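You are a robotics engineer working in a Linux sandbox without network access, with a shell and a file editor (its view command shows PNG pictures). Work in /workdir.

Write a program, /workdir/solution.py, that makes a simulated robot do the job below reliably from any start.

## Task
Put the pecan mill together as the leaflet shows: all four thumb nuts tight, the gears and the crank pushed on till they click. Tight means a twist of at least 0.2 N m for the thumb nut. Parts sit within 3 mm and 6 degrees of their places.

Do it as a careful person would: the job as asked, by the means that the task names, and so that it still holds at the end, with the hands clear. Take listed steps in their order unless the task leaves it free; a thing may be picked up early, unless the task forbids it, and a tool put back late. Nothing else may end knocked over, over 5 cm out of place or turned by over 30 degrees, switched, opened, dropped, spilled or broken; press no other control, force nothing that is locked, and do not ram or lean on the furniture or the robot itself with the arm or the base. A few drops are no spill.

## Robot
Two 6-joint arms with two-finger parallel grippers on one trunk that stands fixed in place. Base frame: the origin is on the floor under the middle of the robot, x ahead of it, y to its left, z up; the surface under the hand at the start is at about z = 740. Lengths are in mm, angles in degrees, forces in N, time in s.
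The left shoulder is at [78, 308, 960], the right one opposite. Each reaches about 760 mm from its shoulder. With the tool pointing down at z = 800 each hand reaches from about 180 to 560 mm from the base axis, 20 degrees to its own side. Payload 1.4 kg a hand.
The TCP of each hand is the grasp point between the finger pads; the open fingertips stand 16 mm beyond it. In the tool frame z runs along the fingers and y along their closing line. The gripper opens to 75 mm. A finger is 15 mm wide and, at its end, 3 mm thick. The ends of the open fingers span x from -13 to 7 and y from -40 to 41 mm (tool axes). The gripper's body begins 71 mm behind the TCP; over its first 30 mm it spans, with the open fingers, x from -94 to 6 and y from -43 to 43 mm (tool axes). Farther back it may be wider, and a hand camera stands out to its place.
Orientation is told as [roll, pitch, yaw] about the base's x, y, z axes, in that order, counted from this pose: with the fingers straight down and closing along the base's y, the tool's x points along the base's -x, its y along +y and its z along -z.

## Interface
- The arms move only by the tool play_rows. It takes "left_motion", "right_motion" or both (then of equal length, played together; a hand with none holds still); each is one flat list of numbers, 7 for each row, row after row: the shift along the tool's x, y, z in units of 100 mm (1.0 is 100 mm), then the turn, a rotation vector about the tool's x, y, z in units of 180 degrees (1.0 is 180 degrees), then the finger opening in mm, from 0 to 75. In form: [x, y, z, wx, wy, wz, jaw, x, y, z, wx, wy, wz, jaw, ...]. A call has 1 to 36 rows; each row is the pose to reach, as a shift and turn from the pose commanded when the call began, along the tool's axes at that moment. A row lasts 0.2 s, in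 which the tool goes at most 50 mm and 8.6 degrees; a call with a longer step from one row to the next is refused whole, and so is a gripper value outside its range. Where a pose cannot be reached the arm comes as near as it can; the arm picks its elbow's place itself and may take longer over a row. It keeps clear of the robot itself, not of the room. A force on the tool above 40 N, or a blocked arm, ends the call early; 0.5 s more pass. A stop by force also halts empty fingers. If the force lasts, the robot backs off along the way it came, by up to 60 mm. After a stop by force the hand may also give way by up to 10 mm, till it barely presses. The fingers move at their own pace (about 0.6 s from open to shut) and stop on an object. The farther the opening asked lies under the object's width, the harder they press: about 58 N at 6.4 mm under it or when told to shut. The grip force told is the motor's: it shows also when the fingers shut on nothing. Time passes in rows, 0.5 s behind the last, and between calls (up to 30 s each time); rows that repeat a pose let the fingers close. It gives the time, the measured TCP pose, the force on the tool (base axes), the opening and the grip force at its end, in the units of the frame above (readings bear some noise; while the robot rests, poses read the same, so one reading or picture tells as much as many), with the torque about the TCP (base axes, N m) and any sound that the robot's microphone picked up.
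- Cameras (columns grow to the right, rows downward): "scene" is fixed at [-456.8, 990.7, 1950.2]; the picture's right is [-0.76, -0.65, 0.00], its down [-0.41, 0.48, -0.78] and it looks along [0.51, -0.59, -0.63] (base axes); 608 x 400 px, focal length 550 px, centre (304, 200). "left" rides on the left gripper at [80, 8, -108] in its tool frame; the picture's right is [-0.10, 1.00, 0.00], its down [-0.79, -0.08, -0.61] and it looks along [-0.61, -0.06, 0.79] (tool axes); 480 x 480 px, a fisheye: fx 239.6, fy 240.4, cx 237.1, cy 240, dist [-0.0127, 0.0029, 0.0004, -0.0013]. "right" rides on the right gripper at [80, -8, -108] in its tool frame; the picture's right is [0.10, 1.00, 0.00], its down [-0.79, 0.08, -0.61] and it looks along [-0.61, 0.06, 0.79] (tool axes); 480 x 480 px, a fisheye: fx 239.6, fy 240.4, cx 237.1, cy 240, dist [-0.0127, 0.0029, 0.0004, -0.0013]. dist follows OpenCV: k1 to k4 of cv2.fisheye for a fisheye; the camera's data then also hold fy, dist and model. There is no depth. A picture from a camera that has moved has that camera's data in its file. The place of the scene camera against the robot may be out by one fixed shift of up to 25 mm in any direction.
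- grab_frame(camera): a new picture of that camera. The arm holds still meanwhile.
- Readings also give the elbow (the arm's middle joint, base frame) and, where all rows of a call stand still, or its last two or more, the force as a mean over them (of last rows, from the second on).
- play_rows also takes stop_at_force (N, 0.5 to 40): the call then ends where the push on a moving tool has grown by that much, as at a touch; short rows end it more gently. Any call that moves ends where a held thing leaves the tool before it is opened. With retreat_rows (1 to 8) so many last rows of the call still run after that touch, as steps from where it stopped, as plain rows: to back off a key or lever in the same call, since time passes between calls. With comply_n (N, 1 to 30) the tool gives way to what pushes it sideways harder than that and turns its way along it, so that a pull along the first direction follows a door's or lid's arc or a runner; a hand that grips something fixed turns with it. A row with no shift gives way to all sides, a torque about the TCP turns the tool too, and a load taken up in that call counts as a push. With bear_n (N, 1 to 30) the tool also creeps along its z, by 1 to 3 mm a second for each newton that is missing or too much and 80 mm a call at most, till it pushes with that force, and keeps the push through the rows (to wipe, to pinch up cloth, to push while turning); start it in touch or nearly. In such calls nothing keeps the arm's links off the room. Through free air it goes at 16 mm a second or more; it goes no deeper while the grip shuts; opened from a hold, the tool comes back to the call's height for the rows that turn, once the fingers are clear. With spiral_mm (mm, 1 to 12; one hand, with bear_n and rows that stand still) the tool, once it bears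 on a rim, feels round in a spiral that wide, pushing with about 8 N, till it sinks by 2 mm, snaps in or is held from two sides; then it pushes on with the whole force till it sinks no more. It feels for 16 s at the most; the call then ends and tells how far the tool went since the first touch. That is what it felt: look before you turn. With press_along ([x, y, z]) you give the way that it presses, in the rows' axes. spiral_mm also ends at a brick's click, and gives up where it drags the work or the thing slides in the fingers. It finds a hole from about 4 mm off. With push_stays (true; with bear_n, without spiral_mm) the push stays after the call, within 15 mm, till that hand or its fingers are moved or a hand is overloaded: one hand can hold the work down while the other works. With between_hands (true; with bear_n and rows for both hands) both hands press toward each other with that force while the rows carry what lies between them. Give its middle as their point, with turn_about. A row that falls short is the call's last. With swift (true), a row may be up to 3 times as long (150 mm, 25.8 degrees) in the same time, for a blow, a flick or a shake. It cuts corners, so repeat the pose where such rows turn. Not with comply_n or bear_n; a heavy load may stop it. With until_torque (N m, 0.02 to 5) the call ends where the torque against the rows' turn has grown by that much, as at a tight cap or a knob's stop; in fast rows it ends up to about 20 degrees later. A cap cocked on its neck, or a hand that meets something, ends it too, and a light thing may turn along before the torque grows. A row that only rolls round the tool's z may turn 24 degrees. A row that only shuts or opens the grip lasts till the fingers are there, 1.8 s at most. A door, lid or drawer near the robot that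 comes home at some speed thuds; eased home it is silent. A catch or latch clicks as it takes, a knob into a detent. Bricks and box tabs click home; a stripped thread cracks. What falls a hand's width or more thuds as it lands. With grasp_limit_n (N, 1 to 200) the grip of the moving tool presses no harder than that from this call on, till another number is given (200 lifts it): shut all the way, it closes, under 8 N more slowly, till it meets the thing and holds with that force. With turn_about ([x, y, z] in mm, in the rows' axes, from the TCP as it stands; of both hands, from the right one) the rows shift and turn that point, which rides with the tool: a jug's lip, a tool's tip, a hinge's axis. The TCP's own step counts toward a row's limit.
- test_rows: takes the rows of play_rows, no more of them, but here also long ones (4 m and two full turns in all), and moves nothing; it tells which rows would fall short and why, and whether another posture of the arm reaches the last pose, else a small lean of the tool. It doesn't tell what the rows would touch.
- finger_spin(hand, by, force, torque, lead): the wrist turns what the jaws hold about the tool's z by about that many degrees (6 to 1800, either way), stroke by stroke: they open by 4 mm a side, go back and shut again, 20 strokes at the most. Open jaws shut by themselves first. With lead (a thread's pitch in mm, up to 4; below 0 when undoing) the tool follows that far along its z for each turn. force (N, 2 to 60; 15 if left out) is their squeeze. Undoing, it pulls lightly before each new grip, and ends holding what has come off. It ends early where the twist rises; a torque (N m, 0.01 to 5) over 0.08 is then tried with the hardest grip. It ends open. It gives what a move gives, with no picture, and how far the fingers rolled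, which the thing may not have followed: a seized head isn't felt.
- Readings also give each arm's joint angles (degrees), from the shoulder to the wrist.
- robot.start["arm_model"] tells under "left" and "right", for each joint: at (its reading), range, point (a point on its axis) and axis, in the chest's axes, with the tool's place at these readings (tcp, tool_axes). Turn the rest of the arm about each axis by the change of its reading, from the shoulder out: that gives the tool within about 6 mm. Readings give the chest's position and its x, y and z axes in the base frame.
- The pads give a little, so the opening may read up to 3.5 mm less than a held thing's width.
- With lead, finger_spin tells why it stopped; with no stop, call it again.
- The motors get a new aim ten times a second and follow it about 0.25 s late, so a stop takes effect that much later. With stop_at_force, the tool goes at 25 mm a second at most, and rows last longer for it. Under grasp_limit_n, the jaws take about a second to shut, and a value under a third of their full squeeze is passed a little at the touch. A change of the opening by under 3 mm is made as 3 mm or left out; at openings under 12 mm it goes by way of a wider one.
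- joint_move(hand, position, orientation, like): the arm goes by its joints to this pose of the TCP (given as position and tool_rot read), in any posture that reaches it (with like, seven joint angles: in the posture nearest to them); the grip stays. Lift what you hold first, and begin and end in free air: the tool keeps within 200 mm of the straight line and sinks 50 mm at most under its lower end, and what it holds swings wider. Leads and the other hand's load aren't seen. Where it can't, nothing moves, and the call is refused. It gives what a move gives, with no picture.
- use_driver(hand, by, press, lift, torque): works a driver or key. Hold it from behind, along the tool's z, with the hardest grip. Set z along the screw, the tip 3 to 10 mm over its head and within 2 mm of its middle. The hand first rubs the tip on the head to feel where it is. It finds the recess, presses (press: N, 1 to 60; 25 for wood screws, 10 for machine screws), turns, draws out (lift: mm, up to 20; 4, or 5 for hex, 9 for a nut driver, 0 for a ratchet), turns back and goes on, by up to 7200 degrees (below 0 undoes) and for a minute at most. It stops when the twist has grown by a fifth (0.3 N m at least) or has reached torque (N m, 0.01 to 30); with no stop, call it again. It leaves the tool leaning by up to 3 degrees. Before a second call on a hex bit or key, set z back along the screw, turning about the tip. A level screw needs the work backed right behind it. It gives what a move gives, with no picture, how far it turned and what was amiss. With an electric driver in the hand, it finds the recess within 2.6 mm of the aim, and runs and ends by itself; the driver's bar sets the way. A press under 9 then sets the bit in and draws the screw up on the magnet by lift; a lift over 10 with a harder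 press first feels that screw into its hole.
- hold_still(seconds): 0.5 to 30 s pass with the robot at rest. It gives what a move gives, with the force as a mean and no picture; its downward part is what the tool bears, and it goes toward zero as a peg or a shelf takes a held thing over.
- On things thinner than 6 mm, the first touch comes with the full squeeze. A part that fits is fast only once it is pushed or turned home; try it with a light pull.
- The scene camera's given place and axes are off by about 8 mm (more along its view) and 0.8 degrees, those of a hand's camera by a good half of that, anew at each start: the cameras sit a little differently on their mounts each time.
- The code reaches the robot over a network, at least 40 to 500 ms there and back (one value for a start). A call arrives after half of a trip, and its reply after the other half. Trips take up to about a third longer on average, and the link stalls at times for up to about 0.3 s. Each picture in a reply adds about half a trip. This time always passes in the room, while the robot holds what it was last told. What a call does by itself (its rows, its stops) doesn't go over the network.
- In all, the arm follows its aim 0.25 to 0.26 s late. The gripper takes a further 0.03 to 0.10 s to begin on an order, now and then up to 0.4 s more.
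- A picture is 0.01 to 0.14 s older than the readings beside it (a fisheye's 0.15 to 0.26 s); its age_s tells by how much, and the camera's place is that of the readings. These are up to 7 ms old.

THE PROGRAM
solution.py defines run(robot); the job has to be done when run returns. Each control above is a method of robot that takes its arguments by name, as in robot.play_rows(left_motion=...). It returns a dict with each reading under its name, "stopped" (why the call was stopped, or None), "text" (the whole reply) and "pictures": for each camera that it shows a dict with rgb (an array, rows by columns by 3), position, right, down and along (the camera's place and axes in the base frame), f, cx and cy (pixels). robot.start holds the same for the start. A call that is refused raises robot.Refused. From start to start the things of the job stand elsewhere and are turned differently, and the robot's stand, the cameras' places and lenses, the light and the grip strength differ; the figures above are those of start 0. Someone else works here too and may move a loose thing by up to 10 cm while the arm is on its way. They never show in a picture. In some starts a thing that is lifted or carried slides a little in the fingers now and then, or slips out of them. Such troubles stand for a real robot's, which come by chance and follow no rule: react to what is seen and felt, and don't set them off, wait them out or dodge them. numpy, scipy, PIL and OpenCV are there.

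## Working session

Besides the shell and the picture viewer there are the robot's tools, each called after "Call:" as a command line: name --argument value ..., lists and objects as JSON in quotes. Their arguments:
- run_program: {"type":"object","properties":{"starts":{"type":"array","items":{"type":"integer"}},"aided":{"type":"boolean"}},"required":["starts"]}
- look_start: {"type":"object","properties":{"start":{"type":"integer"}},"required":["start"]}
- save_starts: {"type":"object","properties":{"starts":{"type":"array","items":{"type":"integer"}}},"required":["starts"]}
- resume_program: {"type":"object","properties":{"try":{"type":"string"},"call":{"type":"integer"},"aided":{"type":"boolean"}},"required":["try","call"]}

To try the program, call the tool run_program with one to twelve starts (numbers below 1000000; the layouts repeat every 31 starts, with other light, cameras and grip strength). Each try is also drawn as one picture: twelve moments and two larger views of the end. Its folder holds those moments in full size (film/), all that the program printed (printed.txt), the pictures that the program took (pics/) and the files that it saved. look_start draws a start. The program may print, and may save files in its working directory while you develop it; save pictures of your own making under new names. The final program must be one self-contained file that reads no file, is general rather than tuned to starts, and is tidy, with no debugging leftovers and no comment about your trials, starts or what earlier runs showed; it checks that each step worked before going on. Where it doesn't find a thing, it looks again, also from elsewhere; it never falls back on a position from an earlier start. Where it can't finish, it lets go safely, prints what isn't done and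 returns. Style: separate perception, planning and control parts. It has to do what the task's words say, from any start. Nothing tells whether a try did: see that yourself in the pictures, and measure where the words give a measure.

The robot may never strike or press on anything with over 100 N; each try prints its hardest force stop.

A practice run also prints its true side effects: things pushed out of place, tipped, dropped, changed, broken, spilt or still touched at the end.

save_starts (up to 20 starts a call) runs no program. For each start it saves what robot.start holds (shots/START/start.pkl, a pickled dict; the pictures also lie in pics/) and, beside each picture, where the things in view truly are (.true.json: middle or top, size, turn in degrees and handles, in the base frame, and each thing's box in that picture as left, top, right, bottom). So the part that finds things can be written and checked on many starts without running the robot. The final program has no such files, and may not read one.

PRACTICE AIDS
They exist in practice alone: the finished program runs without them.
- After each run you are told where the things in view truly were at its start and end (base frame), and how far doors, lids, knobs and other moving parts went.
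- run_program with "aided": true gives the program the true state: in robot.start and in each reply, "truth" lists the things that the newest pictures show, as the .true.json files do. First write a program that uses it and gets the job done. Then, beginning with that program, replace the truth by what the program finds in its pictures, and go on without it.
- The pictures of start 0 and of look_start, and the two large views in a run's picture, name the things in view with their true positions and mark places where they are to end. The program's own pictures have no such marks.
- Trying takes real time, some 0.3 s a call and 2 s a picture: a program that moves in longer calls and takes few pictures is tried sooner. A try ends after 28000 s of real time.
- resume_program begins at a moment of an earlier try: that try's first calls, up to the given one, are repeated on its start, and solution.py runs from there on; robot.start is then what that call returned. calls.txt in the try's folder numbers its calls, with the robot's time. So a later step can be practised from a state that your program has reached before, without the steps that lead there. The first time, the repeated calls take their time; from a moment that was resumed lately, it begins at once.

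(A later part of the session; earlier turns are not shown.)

```bash
cd /workdir; cat src/40_arms.py src/50_planning.py
```

```text
# ---------------------------------------------------------------- the arms: kinematics and calibration

SIDES = {"left": 1, "right": -1}
OPEN = 75.0
LIMITS = np.array([[-148, 173], [-46, 118], [2, 175], [-88, 88], [2, 178], [-118, 118]], float)
UPPER_ARM, FOREARM, FOREARM_BEND, WRIST, MOTOR = 264.0, 252.24, np.radians(13.76), 74.0, 72.0
TOOL_OUT, TOOL_ASIDE = 166.0, 44.0


def arm_base(side):
    return np.array([60.0, 300.0 * side, 960.0])


def chain(side, joints):
    """For joint angles: the places of shoulder, elbow, wrist bend, wrist centre and wrist motor, and the tool's pose."""
    swing_, shoulder, elbow, bend, wave, roll = np.moveaxis(np.radians(joints), -1, 0)[..., None]
    out = np.cos(swing_) * X - side * np.sin(swing_) * Y

    def lean(angle):
        return out * np.sin(angle) + Z * np.cos(angle)

    pitch = shoulder + elbow + bend
    links = np.cumsum([arm_base(side) + 20 * out, UPPER_ARM * lean(shoulder), FOREARM * lean(shoulder + elbow - FOREARM_BEND),
                       WRIST * lean(pitch), MOTOR * lean(pitch - np.pi / 2)], axis=0)
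    z = lean(pitch) * np.sin(wave) - side * np.cross(Z, out) * np.cos(wave)
    x = lean(pitch + np.pi / 2)
    x = x * np.cos(roll) - side * np.cross(z, x) * np.sin(roll)
    tool = np.zeros(x.shape[:-1] + (4, 4))
    tool[..., :3, :] = np.stack([x, np.cross(z, x), z, links[3] + TOOL_OUT * z + TOOL_ASIDE * x], axis=-1)
    tool[..., 3, 3] = 1
    return np.moveaxis(links, 0, -2), tool


def solve(side, tool):
    """Joint angles for tool poses; not a number where the arm is too short."""
    x, z = tool[..., :3, 0], tool[..., :3, 2]
    wrist = tool[..., :3, 3] - TOOL_OUT * z - TOOL_ASIDE * x - arm_base(side)
    out = unit(wrist * (1, 1, 0))
    pitch = np.arctan2(np.sum(z * out, -1), z[..., 2]) % (2 * np.pi)
    wave = np.arccos(np.clip(-side * np.sum(z * np.cross(Z, out), -1), -1, 1))
    u, v = np.sum(wrist * out, -1) - 20 - WRIST * np.sin(pitch), wrist[..., 2] - WRIST * np.cos(pitch)
    cosine = (u * u + v * v - UPPER_ARM ** 2 - FOREARM ** 2) / (2 * UPPER_ARM * FOREARM)
    fold = np.arccos(np.where(abs(cosine) <= 1, cosine, np.nan))
    shoulder = np.arctan2(u, v) - np.arctan2(FOREARM * np.sin(fold), UPPER_ARM + FOREARM * np.cos(fold))
    elbow = fold + FOREARM_BEND
    x0 = out * np.cos(pitch)[..., None] - Z * np.sin(pitch)[..., None]
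    roll = np.arctan2(np.sum(np.cross(x0, x) * z, -1), np.sum(x0 * x, -1))
    swing_ = np.arctan2(-side * out[..., 1], out[..., 0])
    return np.degrees(np.stack([swing_, shoulder, elbow, pitch - shoulder - elbow, wave, -side * roll], axis=-1))


def leeway(joints):
    """Degrees left to the nearest joint limit or to the stretched elbow."""
    room = np.minimum(joints - LIMITS[:, 0], LIMITS[:, 1] - joints)
    room[..., 2] = np.minimum(room[..., 2], (joints[..., 2] - 18) / 2)
    return np.nan_to_num(room.min(axis=-1), nan=-99.0)


def jacobian(side, joints):
    """Shift (m) and turn (rad) of the tool, in base axes, for each radian of each joint."""
    tools = chain(side, joints + np.vstack([np.zeros(6), 0.01 * np.eye(6)]))[1]
    turns = Rotation.from_matrix(tools[1:, :3, :3] @ tools[0, :3, :3].T).as_rotvec()
    return np.c_[(tools[1:, :3, 3] - tools[0, :3, 3]) / 1000, turns].T / np.radians(0.01)


class Arm:
    """Where a hand truly is for given readings. Its errors: joint offsets, two sags and a step of the tool."""

    EXPECTED = np.r_[0, -0.3, -1.6, 0, 0, 0, 0.25, 1.4, np.zeros(6)]
    DOUBT = np.r_[1.5, 1.5, 1.5, 2.5, 2.5, 2.5, 0.15, 0.5, 1.0, 0.7, 1.0, 0.2, 0.2, 0.3]

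    def __init__(self, side, mount):
        self.side, self.errors = side, self.EXPECTED.copy()
        self.told_mount = self.mount = mount

    @staticmethod
    def _offsets(joints, errors):
        angles = np.radians(np.cumsum(joints[..., 1:4], axis=-1))
        fore = np.sin(angles[..., 1] - FOREARM_BEND) + 0.5 * np.sin(angles[..., 2]) * np.sin(np.radians(joints[..., 4]))
        offsets = np.zeros(joints.shape) + errors[:6]
        offsets[..., 1] += errors[6] * (1.5 * np.sin(angles[..., 0]) + fore)
        offsets[..., 2] += errors[7] * fore
        return offsets

    def tool(self, joints, errors=None):
        errors = self.errors if errors is None else errors
        return chain(self.side, joints + self._offsets(joints, errors))[1] @ step_pose(errors[8:])

    def joints(self, tool):
        true = solve(self.side, tool @ inv(step_pose(self.errors[8:])))
        return true - self._offsets(true - self._offsets(true, self.errors), self.errors)


def camera_doubt(place, millimetres, degrees):
    """The doubt about a thing's place, in its own axes, that comes from a doubt about the camera's."""
    carry = adjoint(inv(place))
    return carry @ spread(*[millimetres] * 3, *[degrees] * 3) @ carry.T


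def bench_doubt(place, sideways, upward, yaw, tilt=0.3):
    """The doubt, in its own axes, about the place of a thing that lies on the bench."""
    carry = adjoint(pose(rotation=place[:3, :3].T))
    return carry @ spread(sideways, sideways, upward, tilt, tilt, yaw) @ carry.T


def fit_noise(fit):
    """The doubt that a fit leaves, in the thing's axes: a thing's size tells its distance only roughly."""
    ray = inv(fit.place)[:3, 3]
    noise = inv(fit.info + 1e-4 * np.eye(6)) + camera_doubt(fit.place, 0.7, 0.2)
    noise[:3, :3] += np.outer(ray, ray) * (0.012 if fit.count > 300 else 0.04) ** 2
    return noise


def merge(place, doubt, measures):
    """The likeliest place for a guess and for measured places, each with its doubt; outliers count less."""
    steps = np.array([pose_step(inv(place) @ seen) for seen, _ in measures])
    weights, step = inv(np.array([noise for _, noise in measures])), np.zeros(6)
    for slack in (1e4, 100, 20, 10):
        counted = weights / (1 + np.einsum("ni,nij,nj->n", steps - step, weights, steps - step) / slack)[:, None, None]
        step = np.linalg.solve(inv(doubt) + counted.sum(axis=0), np.einsum("nij,nj->i", counted, steps))
    return place @ step_pose(step)


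class Landmark:
    """A thing at rest on the bench. Sightings may still shift it and turn it about the upright."""

    def __init__(self, place, height_doubt=0.3):
        self.first, self.step, self.doubt = place, np.zeros(4), np.array([40, 40, height_doubt, 15])

    def moved(self, step):
        return pose(self.first[:3, 3] + step[:3], turn(Z, step[3]) @ self.first[:3, :3])

    @property
    def place(self):
        return self.moved(self.step)


Sighting = namedtuple("Sighting", "arm joints landmark place weight")


class Calibration:
    """Fits both arms' errors and the landmarks' places to all sightings so far."""

    def __init__(self, arms):
        self.arms, self.sightings = list(arms), []
        self.doubts = {arm: spread(*Arm.DOUBT) for arm in arms}

    def add(self, view, landmark, fit):
        self.sightings.append(Sighting(view.arm, view.joints, landmark, fit.place, inv(fit_noise(fit))))

    def forget(self, landmark):
        self.sightings = [s for s in self.sightings if s.landmark is not landmark]

    @staticmethod
    def _cameras(arm, joints):
        """A camera's poses for the arm's errors as they are, and with each of them a little greater."""
        trials = arm.errors + 0.01 * np.eye(len(arm.errors) + 1)[:, 1:]
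        return np.array([arm.tool(joints, errors) for errors in trials]) @ arm.mount

    def solve(self, rounds=2):
        marks = list(dict.fromkeys(s.landmark for s in self.sightings))
        size = len(Arm.DOUBT)
        firm = np.concatenate([Arm.DOUBT] * 2 + [mark.doubt for mark in marks]) ** -2.0
        for _ in range(rounds):
            drift = np.concatenate([arm.errors - Arm.EXPECTED for arm in self.arms] + [mark.step for mark in marks])
            normal, pull = np.diag(firm), -firm * drift
            places = np.array([[mark.moved(mark.step + d) for d in 0.01 * np.eye(5)[:, 1:]] for mark in marks])
            for k, arm in enumerate(self.arms):
                seen = [s for s in self.sightings if s.arm is arm]
                if not seen:
                    continue
                which = np.array([marks.index(s.landmark) for s in seen])
                cameras = self._cameras(arm, np.array([s.joints for s in seen])) @ np.array([s.place for s in seen])
                there = inv(places[which]).swapaxes(0, 1)
                misses = pose_step(np.concatenate([there[0] @ cameras, there[1:] @ cameras[0]]))
                rates = ((misses[0] - misses[1:]) / 0.01).swapaxes(0, 1)
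                for s, index, miss, rate in zip(seen, which, misses[0], rates):
                    columns = np.r_[k * size:(k + 1) * size, 2 * size + 4 * index + np.arange(4)]
                    weighed = rate @ s.weight / (1 + miss @ s.weight @ miss / 10)
                    normal[np.ix_(columns, columns)] += weighed @ rate.T
                    pull[columns] += weighed @ miss
            doubt = inv(normal)
            step = doubt @ pull
            for k, arm in enumerate(self.arms):
                own = slice(k * size, (k + 1) * size)
                arm.errors, self.doubts[arm] = arm.errors + step[own], doubt[own, own]
            for mark, change in zip(marks, step[2 * size:].reshape(-1, 4)):
                mark.step = mark.step + change

    def doubt(self, view, place):
        """The doubt, in its own axes, about where a thing at a known place shows in a picture."""
        seen = inv(self._cameras(view.arm, view.joints)) @ place
        rates = pose_step(inv(seen[0]) @ seen[1:]) / 0.01
        return rates.T @ self.doubts[view.arm] @ rates + camera_doubt(seen[0], 0.8, 0.3)
# ---------------------------------------------------------------- planning: clearances, grips and routes

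ROBOT = Shape([Piece(p.corners) for p in [box((-90, 171), (-455, 455), (810, 910)), box((-80, 85), (-90, 90), (890, 1700))]
               + [barrel(80, (890, 1040), arm_base(side)[:2]) for side in SIGNS]])  # with the distance that it keeps from itself
BARRED = 1e4  # the cost of a step that is not clear


class Balls:
    """Balls as an obstacle."""

    def __init__(self, balls):
        self.balls = balls
        self.corners = np.vstack([balls[:, :3] - balls[:, 3:], balls[:, :3] + balls[:, 3:]])

    def depth(self, points):
        return (cdist(points, self.balls[:, :3]) - self.balls[:, 3]).min(axis=1)


def arm_balls(side, joints):
    """Balls along the forearm and the wrist, and round the wrist's motor."""
    stations, radii = (1, 1.25, 1.5, 1.75, 2, 2.5, 3.5, 4), (52, 52, 52, 52, 52, 52, 36, 37)
    centres = np.maximum(1 - abs(np.subtract.outer(stations, range(5))), 0) @ chain(side, joints)[0]
    return np.concatenate([centres, np.broadcast_to(np.c_[list(radii)], centres.shape[:-1] + (1,))], axis=-1)


def arm_body(side, joints, tool, balls, margin=20.0):
    """An arm with its hand's balls as an obstacle to the other arm. The robot keeps a margin round the bulky parts."""
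    balls = np.vstack([carried(tool, balls), arm_balls(side, joints)])
    balls[:, 3] += margin * (balls[:, 3] > 12.5)
    return Balls(balls), np.eye(4)


def clearance(balls, obstacles, enough=30.0, floor=TABLE):
    """For each set of balls its least distance from the bench top and the obstacles (shapes with their places)."""
    least = np.minimum(enough, (balls[..., 2] - balls[..., 3]).min(axis=-1) - floor)
    low, high = (balls[..., :3] - balls[..., 3:]).min(axis=1) - enough, (balls[..., :3] + balls[..., 3:]).max(axis=1) + enough
    for shape, place in obstacles:
        corners = apply(place, shape.corners)
        sets = np.flatnonzero((least > -3) & np.all((low < corners.max(0)) & (high > corners.min(0)), axis=1))
        if len(sets):
            local, radii = apply(inv(place), balls[sets, :, :3]), balls[sets, :, 3]
            room = np.maximum(shape.corners.min(0) - local, local - shape.corners.max(0)).max(axis=-1) - radii
            near = room < least[sets, None]
            room[near] = np.maximum(room[near], shape.depth(local[near]) - radii[near])
            least[sets] = np.minimum(least[sets], room.min(axis=-1))
    return least


def strain(arm, ways, jaw, obstacles, least=1.0):
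    """How awkward each way (a row of tool poses) is for an arm: infinite where it cannot be gone."""
    joints = arm.joints(ways)
    room = leeway(joints).min(axis=-1) - np.where(np.ptp(joints, axis=-2).max(axis=-1) > 70, 99, 0)
    free = np.where(room > max(1.5 + least, 0.5), 30.0, -99.0)
    for k in range(ways.shape[1]):
        left = np.flatnonzero(free > least)
        for some in np.array_split(left, len(left) // 200 + 1) if len(left) else ():
            balls = np.concatenate([carried(ways[some, k], hand_balls(jaw)), arm_balls(arm.side, joints[some, k])], axis=1)
            free[some] = np.minimum(free[some], clearance(balls, obstacles))
    return np.where(free > least, 8 / np.maximum(room, 1) + 4 / np.maximum(free - least + 1.5, 1), np.inf)


def shifted(tools, steps):
    """Each tool pose moved by each of the steps (base axes)."""
    return np.array([shift(*step) for step in steps]) @ tools[:, None]


def backed(tools, distances):
    """Each tool pose drawn back along its fingers by each of the distances."""
    return tools[:, None] @ np.array([shift(z=-d) for d in distances])


def joint_line(a, b):
    """Joint positions, two degrees apart, from one to another."""
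    return np.linspace(a, b, int(abs(np.subtract(b, a)).max() / 2) + 2)


def route(arm, start, goal, balls, obstacles, bumps, chance):
    """Joint waypoints to a goal that keep a hand's balls clear, and by how much their room falls short of ample.

    Bumps are joint positions at which the arm has been stopped. The waypoints are None if no way is found.
    """
    def room(joints):
        free = clearance(np.concatenate([carried(arm.tool(joints), balls), arm_balls(arm.side, joints)], axis=1), obstacles)
        return np.min([free] + [2 * abs(joints - bump).max(axis=1) - 6 for bump in bumps], axis=0)

    @lru_cache(maxsize=None)
    def rate(a, b):
        steps = joint_line(a, b)
        needs = np.min([end + 1.5 * abs(steps - joints).max(axis=1) - 2 for end, joints in zip(ends, (start, goal))], axis=0)
        free = room(steps)
        lack = np.maximum(np.minimum(needs, 25) - free, 0)
        return np.sum(lack ** 2) / 4 + BARRED * np.sum(free < np.minimum(needs, 4)), lack.max()

    def cost(way, limit=np.inf):
        total = np.linalg.norm(np.diff(way, axis=0), axis=1).sum() + 10 * len(way)
        for leg in sorted(zip(way, way[1:]), key=lambda leg: np.linalg.norm(np.subtract(*leg))):
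            total += rate(*leg)[0] if total < limit else 0
        return total

    def exits(end):
        tool = arm.tool(end)
        steps = [70 * Z, 150 * Z, 220 * Z, -70 * tool[:3, 2], 150 * Z - 70 * unit((tool[:3, 3] - arm_base(arm.side)) * (1, 1, 0))]
        legs = [[end - lift * np.eye(6)[1]] for lift in (8, 18, 32)]
        legs += [arm.joints(shifted(tool[None], [step / 2, step])[0]) for step in steps]
        return [[end]] + [[end, *leg] for leg in legs if leeway(np.array(leg)).min() > min(2, leeway(end))]

    def detour(way):
        k = chance.integers(1, len(way))
        joints = np.add(way[k - 1], chance.random() * np.subtract(way[k], way[k - 1]))
        joints += chance.normal((0, -0.7, 0, 0, 0, 0)) * chance.choice((5, 14))
        return [*way[:k], np.clip(joints, LIMITS[:, 0] + 3, LIMITS[:, 1] - 3), *way[k + chance.integers(1 + (k + 1 < len(way))):]]

    ends, best = room(np.array([start, goal])), (np.inf, None)
    ways = [out + in_[::-1] for out in exits(start) for in_ in exits(goal)]
    for count in range(len(ways) + 200):
        if count >= len(ways) and best[0] < cost(best[1], 0) + (30 if count < len(ways) + 50 else BARRED):
            break
        way = [tuple(joints) for joints in (ways[count] if count < len(ways) else detour(best[1]))]
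        best = min(best, (cost(way, best[0]), way), key=lambda option: option[0])
    return np.array(best[1][1:]) if best[0] < BARRED else None, max(rate(*leg)[1] for leg in zip(best[1], best[1][1:]))


SURVEY = np.array([[-28, 11, 99, 71, 90, -28], [-21, 40, 57, 71, 89, 59], [14, 38, 60, 67, 91, -76],
                   [42, 32, 68, 68, 91, -28], [26, 39, 58, 68, 89, 66], [21, 7, 103, 70, 90, 21]], float)
PARK = np.array([-45, 0, 105, 70, 90, -15], float)
OVERHEAD = 955.0


def lookouts(arm, target, distances, lowest=OVERHEAD):
    """Joint positions at which a hand's camera sees a spot clear of the fingers."""
    sight = np.array([-0.31, 0, 0.95])
    tools = np.array([pose(target, turn(Z, yaw) @ turn(Y, 180 + pitch) @ turn(X, roll)) @ shift(*-far * sight - arm.mount[:3, 3])
                      for yaw in range(0, 360, 20) for pitch in (-50, -35, -20, -5, 10) for roll in (-30, -15, 0, 15, 30)
                      for far in distances])
    joints = arm.joints(tools)
    balls = np.concatenate([carried(tools, hand_balls(75)), arm_balls(arm.side, joints)], axis=1)
    return joints[(leeway(joints) > 6) & ((balls[..., 2] - balls[..., 3]).min(axis=1) > lowest - 18)]


def spread_out(choices, taken, count):
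    """So many of the choices, each as unlike the taken ones as can be."""
    taken = list(taken)
    for _ in range(count if len(choices) else 0):
        taken.append(choices[np.linalg.norm(choices[:, None] - np.array(taken), axis=2).min(axis=1).argmax()])
        yield taken[-1]
```

```bash
cd /workdir; cat src/62_shop.py src/64_handling.py
```

```text
# ---------------------------------------------------------------- control: getting about and looking round

UNKNOWN = [(ROBOT, np.eye(4)), (Shape([box((-500, 1500), (-900, 900), (700, OVERHEAD - 30))]), np.eye(4))]
SLIM = 4.0  # the opening at which the fingers hide the least
GAZE, CLOSE = (250, 300, 360), (170, 220, 280)  # distances to look from


class Shop:
    """Both hands, and what they know of the bench."""

    def __init__(self, robot):
        self.link = Link(robot)
        self.hands = [Hand(self.link, name) for name in SIDES]
        self.arms = [hand.arm for hand in self.hands]
        self.calibration, self.bench, self.chance = Calibration(self.arms), None, np.random.default_rng(0)

    def hand(self, arm):
        return self.hands[self.arms.index(arm)]

    def other(self, hand):
        return self.hands[hand is self.hands[0]]

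    def lacking(self):
        return self.bench.lacking(*[hand.hold for hand in self.hands if hand.hold])

    @staticmethod
    def balls(hand, jaw=0.0):
        """Balls round a hand and what it holds, in tool axes."""
        held = [carried(inv(hand.hold.grip.tool), hand.hold.kind.balls)] if hand.hold else []
        return np.vstack([hand_balls(round(max(jaw, hand.width))), *held])

    def body(self, hand):
        return arm_body(hand.side, hand.joints, hand.tool, self.balls(hand))

    def go(self, hand, goal, jaw=None):
        """Takes a hand round all that is known to a pose or to joint angles. If it meets something, it backs off."""
        if hand.jaw == 0 and not hand.hold:
            hand.release(hand.width + 12)
        start, goal = hand.goal, hand.arm.joints(goal) if goal.ndim == 2 else goal
        obstacles = (self.bench.obstacles() if self.bench else UNKNOWN) + [self.body(self.other(hand))]
        for clutter in (self.bench.clutter if self.bench else [], []) if leeway(goal) > -1 else ():
            way, lack = route(hand.arm, start, goal, self.balls(hand, jaw or 0), obstacles + clutter, hand.bumps, self.chance)
            if lack > 15: log("  route lacks", round(lack), way is not None and len(way), bool(clutter))  #D
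            if way is not None:
                try:
                    return hand.travel(way, jaw, max(35 - lack, 14))
                except Stopped as stop:
                    if "left the tool" not in str(stop):
                        hand.retrace([start, *way])
                    raise
        raise NoWay(f"the {hand.name} hand finds no way")

    def park(self, hand):
        if abs(hand.goal - PARK).max() > 5:
            self.go(hand, PARK)

    def call(self, arm):
        """The hand of an arm, with the other one out of its way."""
        hand = self.hand(arm)
        self.park(self.other(hand))
        return hand

    def vantages(self, hand, spot, distances, screens):
        """Joint positions, well clear of all that is known, at which a hand sees a spot past some screens."""
        choices = lookouts(hand.arm, spot, distances, TABLE + 120)
        tools, obstacles = hand.arm.tool(choices), self.bench.obstacles() + self.bench.clutter
        obstacles += [self.body(other) for other in self.hands if other.hold]
        clear = np.isfinite(strain(hand.arm, tools[:, None], OPEN, obstacles, 4.0))
        clear &= clearance(carried(tools, hand_balls(OPEN)), obstacles) > 25
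        for shape, place in screens:
            target = apply(inv(place), [spot])
            if shape.depth(target)[0] > 5 and shape.radius > 50:
                clear[clear] = [not shape.hides(target, eye, 4.0)[0] for eye in (inv(place) @ tools[clear] @ hand.arm.mount)[:, :3, 3]]
        return choices[clear]

    def gaze(self, hand, spot, count, distances=GAZE):
        """Up to so many pictures of a spot, one after the other, from unlike sides."""
        if self.bench:
            choices = self.vantages(hand, spot, distances, self.bench.things() if spot[2] < TABLE + 140 else [])
        else:
            choices = lookouts(hand.arm, spot, distances)
        for joints in spread_out(choices, SURVEY, min(count, len(choices))):
            try:
                self.go(self.call(hand.arm), joints, SLIM)
            except (Stopped, NoWay):
                continue
            yield hand.look()

    def gaze_near(self, spot, count, distances=GAZE):
        """Pictures of a spot by the free hand that is nearer to it, and by the other if these are too few."""
        hands = sorted((hand for hand in self.hands if not hand.hold), key=lambda hand: -hand.side * spot[1])
        return islice((view for hand in hands for view in self.gaze(hand, spot, count, distances)), count)

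    def overview(self):
        views = []
        for hand in self.hands:
            if not hand.hold:
                for joints in SURVEY:
                    self.go(self.call(hand.arm), joints, SLIM)
                    views.append(hand.look())
        return views

    def fit_mounts(self, start):
        """Finds how the cameras sit on the hands."""
        views = []
        for hand in self.hands:
            own = [View(start["pictures"][hand.name], hand.arm, hand.width)]
            hand.travel([PARK], OPEN)
            own.append(hand.look())
            hand.arm.mount = inv(max((fit_mount(view) for view in own), key=lambda fit: fit.score).place)
            views += own
        return views

    def locate_mill(self, views):
        """Finds the frame from closer pictures of where some pictures show red, or of where it was. These are added to them."""
        for count in (4, 7):
            spot = spot_mill(views)[0] if views else self.bench.mill[:3, 3]
            target = spot + (TOP if self.bench else 90) * Z
            close = [view for hand in self.hands if not hand.hold for view in self.gaze(hand, target, count)]
            views += close
            mill = find_mill(close, spot, self.calibration) if close else None
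            if mill:
                return mill
        raise Trouble("the mill's frame is not to be found")

    def survey(self):
        """Finds the frame, the parts and the free room on the bench."""
        views = self.fit_mounts(self.link.robot.start) + self.overview()
        mill = self.locate_mill(views)
        finds, doubtful = take_stock(views, KIT, Bench(mill.place), self.calibration)
        places = settle(finds, self.calibration)
        self.bench = Bench(mill.place)
        for find, place in zip(finds, places):
            self.bench.add(find.kind, place)
        log("stock", self.bench.mill[:2, 3], round(yaw_of(self.bench.mill)), "lacking", [k.name for k in self.lacking()], [a.errors for a in self.arms])  #D
        self.chart(views)
        if self.lacking():
            self.search(doubtful, views)
            self.chart(views)

    def chart(self, views):
        self.bench.chart(bare_share(views, self.bench.things() + [(CHEST, np.eye(4))]) > 0.5)

    def search(self, spots, views=None):
        """Looks for the lacking parts: at some spots, and then wherever the pictures show the least."""
        views, around = ([], spots[0] if spots else None) if views is None else (views, None)
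        for attempt in range(4):
            if attempt == 2 and around is not None or not (spots or views):
                views, around = views + self.overview(), None
            if attempt or around is None:
                spots = spots[:2] + list(least_seen(views, self.bench, 2, around))
            for spot in spots:
                views += self.gaze_near(np.r_[spot[:2], TABLE + 10], 3)
            finds, spots = take_stock(views, self.lacking(), self.bench, self.calibration, around)
            for find in finds:
                self.bench.add(find.kind, self.inspect(find) if find.kind.tumbles and find.kind in self.bench.handled else find.place)
            log("search", attempt, len(views), [(f.kind.name, f.place[:3, 3].round(), round(f.score, 2)) for f in finds], "doubtful", np.round(spots))  #D
            if not self.lacking():
                return

    def inspect(self, find):
        """The place of a found part by pictures from close by, which tell better how it lies."""
        spot = apply(find.place, find.kind.shape.centre)
        views = list(self.gaze_near(spot, 5, CLOSE))
        finds = take_stock(views, {find.kind: 1}, self.bench, self.calibration, spot, 70)[0] if len(views) > 2 else []
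        log("  inspect", len(views), [(f.place[:3, 3], f.place[:3, 2] * 10, round(f.score, 2)) for f in [find, *finds]], true_all(self, find.kind))  #D
        for view in views[:3]: note(view, "inspect", ((finds or [find])[0].kind.shape, inv(view.camera) @ (finds or [find])[0].place, [view.hand]))  #D
        return (finds or [find])[0].place

    def look_at_mill(self, hand, view, sideways=3.0, yaw=1.0):
        """The mill's place as a hand sees it from where it is, which is what counts for that hand's next moves."""
        held = [(hand.hold.kind.shape, hand.tool @ inv(hand.hold.grip.tool))] if hand.hold else []
        mill, match = sight_mill(view, self.bench, self.calibration, held, sideways, yaw)
        log("  mill", hand.name, round(match, 2), pose_step(inv(self.bench.mill) @ mill))  #D
        if match < 0.4:
            raise MillAstray("the mill is not where it was")
        far, wide = gap(upright(mill), self.bench.mill)
        if far > 6 or wide > 2.5:
            self.bench.mill = upright(mill)
        return mill
# ---------------------------------------------------------------- control: picking up, laying down, handing over

EMPTY = 0.6  # fingers that shut farther hold nothing
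SURE = 0.78  # the match at which a part counts as seen where it is expected


def has_hold(hand, width):
    return max(EMPTY, width - 5.5) < hand.width < width + 3.5


def check_hold(hand, view):
    """Measures how a part sits in the fingers. True if it has slid in them; trouble if there is no telling how."""
    hold = hand.hold
    if hand.width < EMPTY:
        raise Trouble(f"the {hold.kind.name} is no longer in the {hand.name} hand")
    tool, match, slid = sight_held(view, hold.kind, hold.taken, hold.doubt, [0.75, *hold.matches][-1])
    log("  held", round(match, 2), "SLID" * slid, pose_step(inv(hold.taken) @ tool), "w", hand.width)  #D
    if slid or match < 0.5: note(view, f"held {match:.2f}", (hold.kind.shape, inv(tool @ hand.arm.mount), [view.hand]))  #D
    hold.matches.append(match)
    unlike = match < max(0.24, 0.55 * max(hold.matches)) * 0.75 ** hold.part.put_back
    hold.lost = unlike or slid and hold.kind.small and hold.part.put_back < 3 or not has_hold(hand, hold.grip.width)
    if hold.lost:
        raise Trouble(f"the {hold.kind.name} sits askew in the {hand.name} hand")
    hold.grip = hold.grip._replace(tool=tool)
    if slid:
        hold.taken, hold.doubt = tool, 2.0
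    return slid


def close_in(shop, pick, doubt, sure, screens=()):
    """Brings the open fingers up to a part, looking twice on the way. Gives the pose at which they are to shut."""
    hand, part, planned = shop.hand(pick.arm), pick.part, pick.part.place
    relative = inv(planned) @ pick.place @ pick.grip.tool
    approach, things = -55 * (planned @ relative)[:3, 2], shop.bench.things(part) + list(screens)
    shop.go(hand, shift(*approach) @ planned @ relative, pick.jaw)
    for last in (False, True):
        view = hand.look()
        seen, match = sight_part(view, part.kind, part.place, things, doubt + shop.calibration.doubt(view, part.place))
        log("  see", part.kind.name, round(match, 2), pose_step(inv(part.place) @ seen))  #D
        if match < (0.8 * sure if last else sure):
            raise PartAstray(part)
        part.place = grounded(part.kind, seen)
        if part in shop.bench.loose and gap(planned, seen)[0] > 12:
            raise Trouble(f"the {part.kind.name} lies a little elsewhere")
        if not last:
            hand.glide(shift(*0.27 * approach) @ seen @ relative, pace=8)
    return seen @ relative


def feel_down(hand, pick, tool):
    """Lowers the open fingers round a small part till they touch it or the bench, and gives the pose at which they are to shut.

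    A picture tells in which direction the part lies, and the touch how far off.
    """
    place, jaw = tool @ inv(pick.grip.tool), pick.grip.width + 10
    room, ray = headroom(pick.part.kind, place, tool, jaw), unit((place - hand.tool @ hand.arm.mount)[:3, 3])
    if room is None:
        return tool
    hand.arrive(shift(z=8 - room) @ tool, -4 * Z, 1.5)
    hand.glide(shift(z=-5 - room) @ tool, pace=1.5, force=-1.2 * Z, jaw=jaw)
    higher = (hand.tool - tool)[2, 3] + room + 0.5
    log("  touch", room, round(higher, 1), (hand.tool - tool)[:2, 3], ray)  #D
    tool = shift(*higher * ray[:2] * ray[2] / (ray[2] ** 2 + 0.12), higher) @ tool
    hand.glide(shift(z=7) @ hand.tool, pace=3)
    hand.arrive(tool, -5 * Z, 1.2)
    return tool


def seize(hand, pick, tool):
    """Shuts the fingers on a part if they have come round it. Gives by how much they miss their pose."""
    if gap(hand.tool, tool)[0] > 2.5:
        hand.glide(tool, pace=3)
    if gap(hand.tool, tool)[0] > 2.5 and not pick.part.kind.small:
        hand.arrive(tool, 8 * tool[:3, 2], 1.5)
    if np.all(abs(pose_step(inv(tool) @ hand.tool)[:3]) < (5, 7, 9)):
        there = hand.tool
        hand.grip(0)
        if hand.width > pick.grip.width + 3.5:  # the fingertips have met something wider beyond the spot
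            log("  too wide", hand.width)  #D
            hand.grip(pick.jaw)
            hand.glide(there @ shift(z=-4), pace=2)
            there, tool = hand.tool, tool @ shift(z=-2)
            hand.grip(0)
        log("  shut", pose_step(inv(tool) @ there), "w", hand.width)  #D
        if has_hold(hand, pick.grip.width):
            return pose_step(inv(tool) @ there)
    log("  missed", pose_step(inv(tool) @ hand.tool))  #D
    hand.grip(pick.jaw)
    hand.withdraw(55)
    raise Trouble(f"the fingers have missed the {pick.part.kind.name}")


def take(shop, pick):
    """Picks a part up from the bench."""
    log("take", pick.part.kind.name, pick.part.place[:3, 3].round(), pick.arm.side, "cost", round(pick.cost, 1), "jaw", pick.jaw, "z", (pick.place @ pick.grip.tool)[:3, 2])  #D
    hand, part = shop.call(pick.arm), pick.part
    part.tried.append(pick.place @ pick.grip.tool)
    tool = close_in(shop, pick, part.doubt, SURE)
    if part.kind.small:
        tool = feel_down(hand, pick, tool)
    hand.hold = Hold(hand.arm, part, pick.grip, seize(hand, pick, tool))
    shop.bench.loose.remove(part)
    shop.bench.handled.add(part.kind)
    hand.glide(shift(z=40) @ hand.arm.tool(hand.goal), pace=6)
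    check_hold(hand, hand.look())
    part.tried.pop()
    return hand


def let_go(hand, slack=SEAT_SLACK + 2):
    """Opens the fingers where they are, without a jerk."""
    width, hand.hold = max(hand.hold.grip.width, hand.width), None
    hand.relax()
    hand.grip(min(OPEN, width + slack))


def lay_down(shop, hand, place):
    log("lay", hand.hold.kind.name, place[:3, 3].round())  #D
    hold = hand.hold
    shop.go(hand, shift(z=40) @ place @ hold.grip.tool)
    if check_hold(hand, hand.look()):
        raise Trouble(f"the {hold.kind.name} has slid in the fingers")
    hand.glide(shift(z=4) @ place @ hold.grip.tool)
    hand.glide(shift(z=-1) @ place @ hold.grip.tool, pace=1.5, force=-1.2 * Z)
    log("  down", pose_step(inv(place) @ hand.tool @ inv(hold.grip.tool)))  #D
    let_go(hand, PICK_SLACK)
    hold.part.place = place
    shop.bench.loose.append(hold.part)
    hand.withdraw(55)


def hand_over(shop, giver, put):
    log("hand over", giver.hold.kind.name, "to grip", put.taker.grip.width)  #D
    shop.go(giver, put.place @ giver.hold.grip.tool)
    if check_hold(giver, giver.look()):
        raise Trouble(f"the {giver.hold.kind.name} has slid in the fingers")
    taker, offered = shop.other(giver), Part(giver.hold.kind, giver.tool @ inv(giver.hold.grip.tool))
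    pick = put.taker._replace(part=offered, place=offered.place @ inv(put.place) @ put.taker.place)
    tool = close_in(shop, pick, spread(3, 3, 3, 2, 2, 2), 0.55, [(hand_shape(round(giver.width)), giver.tool)])
    taker.hold = Hold(taker.arm, giver.hold.part, pick.grip, seize(taker, pick, tool))
    taker.hold.doubt = 2.0
    taker.relax()
    let_go(giver, 8)
    giver.withdraw()
    shop.park(giver)
    check_hold(taker, taker.look())


def holder(shop):
    return next((hand for hand in shop.hands if hand.hold), None)


def set_aside(shop, hand, mill, kept_free):
    """Lays a held part down where it is out of the way."""
    put = plan_aside(shop.arms, shop.bench, [hand.hold], mill, kept_free, -1.0)
    if not put.hold:
        raise Trouble(f"there is no room for the {hand.hold.kind.name}")
    lay_down(shop, hand, put.place)


def put_back(shop, hand):
    """Lays a part down by touch, however it sits in the fingers: where it was if that can be. Then it is looked for."""
    hold, bench = hand.hold, shop.bench
    log("put back", hold.kind.name)  #D
    hold.grip, hold.lost = hold.meant, True
    homes = hold.part.place @ hold.kind.turns
    strains = bench_strains(hand.arm, [hold.grip], homes, bench.obstacles(), least=-3.0)[0]
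    home = homes[strains.argmin()]
    if strains.min() == np.inf or not has_hold(hand, hold.grip.width):
        put = plan_aside(shop.arms, bench, [hold], bench.mill, footprint((LANE, bench.mill)), -3.0)
        if not put.hold and strains.min() == np.inf:
            raise Trouble(f"there is no room for the {hold.kind.name}")
        home = put.place if put.hold else home
    shop.go(hand, shift(z=45) @ home @ hold.grip.tool)
    for height in range(36, -10, -9):
        hand.glide(tool := shift(z=height) @ home @ hold.grip.tool, pace=3)
        if (hand.tool - tool)[2, 3] > 8:
            break
    let_go(hand, PICK_SLACK + 6)
    hand.withdraw(55)
    shop.search([home[:3, 3]])
    for part in bench.loose:
        if part.kind is hold.kind:
            part.put_back = hold.part.put_back + 1


def move_aside(shop, part, mill, kept_free):
    """Moves a loose part out of the way, if a hand can. The mill is to stand at a place."""
    for clutter in (shop.bench.clutter, []):
        holds = any_picks(shop.arms, part, shop.bench.obstacles(part) + clutter)
        put = plan_aside(shop.arms, shop.bench, holds, mill, kept_free) if holds else NO_PUT
        if put.hold:
            set_aside(shop, take(shop, put.hold), mill, kept_free)
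            return True
    return False


def regrasp(shop, hand, seat):
    bench = shop.bench
    bench.spurned.append((hand.arm, hand.hold.meant))
    onward = onward_costs(shop.arms, seat, bench)
    for clutter in (bench.clutter, []):
        put = plan_regrasp(shop.arms, bench, [hand.hold], onward, bench.obstacles() + clutter, -1.0)
        if put.hold:
            return hand_over(shop, hand, put) if put.taker else lay_down(shop, hand, put.place)
    raise Trouble(f"the {seat.kind.name} cannot be taken anew")


def rake_in(shop, part):
    """Draws a part that no hand can take over the bench, with shut fingers on its top. False if that cannot be either."""
    rake = plan_rake(shop.arms, shop.bench, part)
    if rake:
        log("rake", part.kind.name, part.place[:3, 3].round(), rake.arm.side, round(rake.cost, 1), rake.step, "z", rake.tool[:3, 2])  #D
        hand, grip = shop.call(rake.arm), Grip(inv(part.place) @ shift(z=RAKE_HOVER) @ rake.tool, 0, 0)
        above = close_in(shop, Pick(0, rake.arm, grip, part, part.place, 0), part.doubt, SURE)
        hand.arrive(above, -6 * Z, 2)
        tool = shift(z=-RAKE_HOVER) @ above
        hand.glide(tool, pace=2)
        hand.lean(tool, -2.2 * Z)
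        hand.glide(shift(*rake.step) @ tool, pace=2, force=-2.2 * Z + unit(rake.step))
        log("  raked", (hand.tool - tool)[:3, 3])  #D
        hand.glide(shift(*rake.step + 30 * Z) @ tool)
        hand.withdraw(30)
        shop.bench.loose.remove(part)
        shop.search([part.place[:3, 3] + 0.7 * rake.step])
    return bool(rake)


def make_way(shop, seat):
    """Does something about a part that no hand can bring to its seat."""
    bench = shop.bench
    parts = [part for part in bench.loose if part.kind is seat.kind]
    if seat_costs(shop.arms, seat, bench.mill, bench.obstacles(*bench.loose))[:, seat.kind.handy | (seat.kind is CRANK)].min() == np.inf:
        raise OutOfReach(f"no hand reaches the {seat.kind.name}'s place")
    blocker = find_blocker(shop.arms, bench, seat)
    near = [(Shape([barrel(110, (0, 1))]), upright(part.place)) for part in parts]
    kept_free = np.any([footprint(thing) for thing in near + [(LANE, bench.mill)]], axis=0)
    part = parts[shop.chance.integers(len(parts))]
    if blocker and move_aside(shop, blocker, bench.mill, kept_free):
        return
    if any_picks(shop.arms, part, bench.obstacles(part)):
        raise OutOfReach(f"no hand can bring the {seat.kind.name} to its place")
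    if not rake_in(shop, part):
        raise PartAstray(part)


def fetch(shop, seat):
    """Gets a part into a hand with a grip that can seat it. Gives the hand, and the part's place in the mill's axes."""
    bench, regrasps = shop.bench, 0
    for _ in range(12):
        hand = holder(shop)
        if hand and hand.hold.kind is not seat.kind:
            set_aside(shop, hand, bench.mill, footprint((LANE, bench.mill)))
        elif hand:
            stop = best_stop(hand.hold, seat, bench)
            if stop is not None:
                return hand, stop
            if (regrasps := regrasps + 1) > 3:
                break
            regrasp(shop, hand, seat)
        elif not any(part.kind is seat.kind for part in bench.loose):
            shop.search([])
            if not any(part.kind is seat.kind for part in bench.loose):
                raise Trouble(f"the {seat.kind.name} is not to be found")
        elif pick := plan_fetch(shop.arms, bench, seat):
            take(shop, pick)
        else:
            make_way(shop, seat)
    raise OutOfReach(f"no good grip on the {seat.kind.name} is to be had")
```

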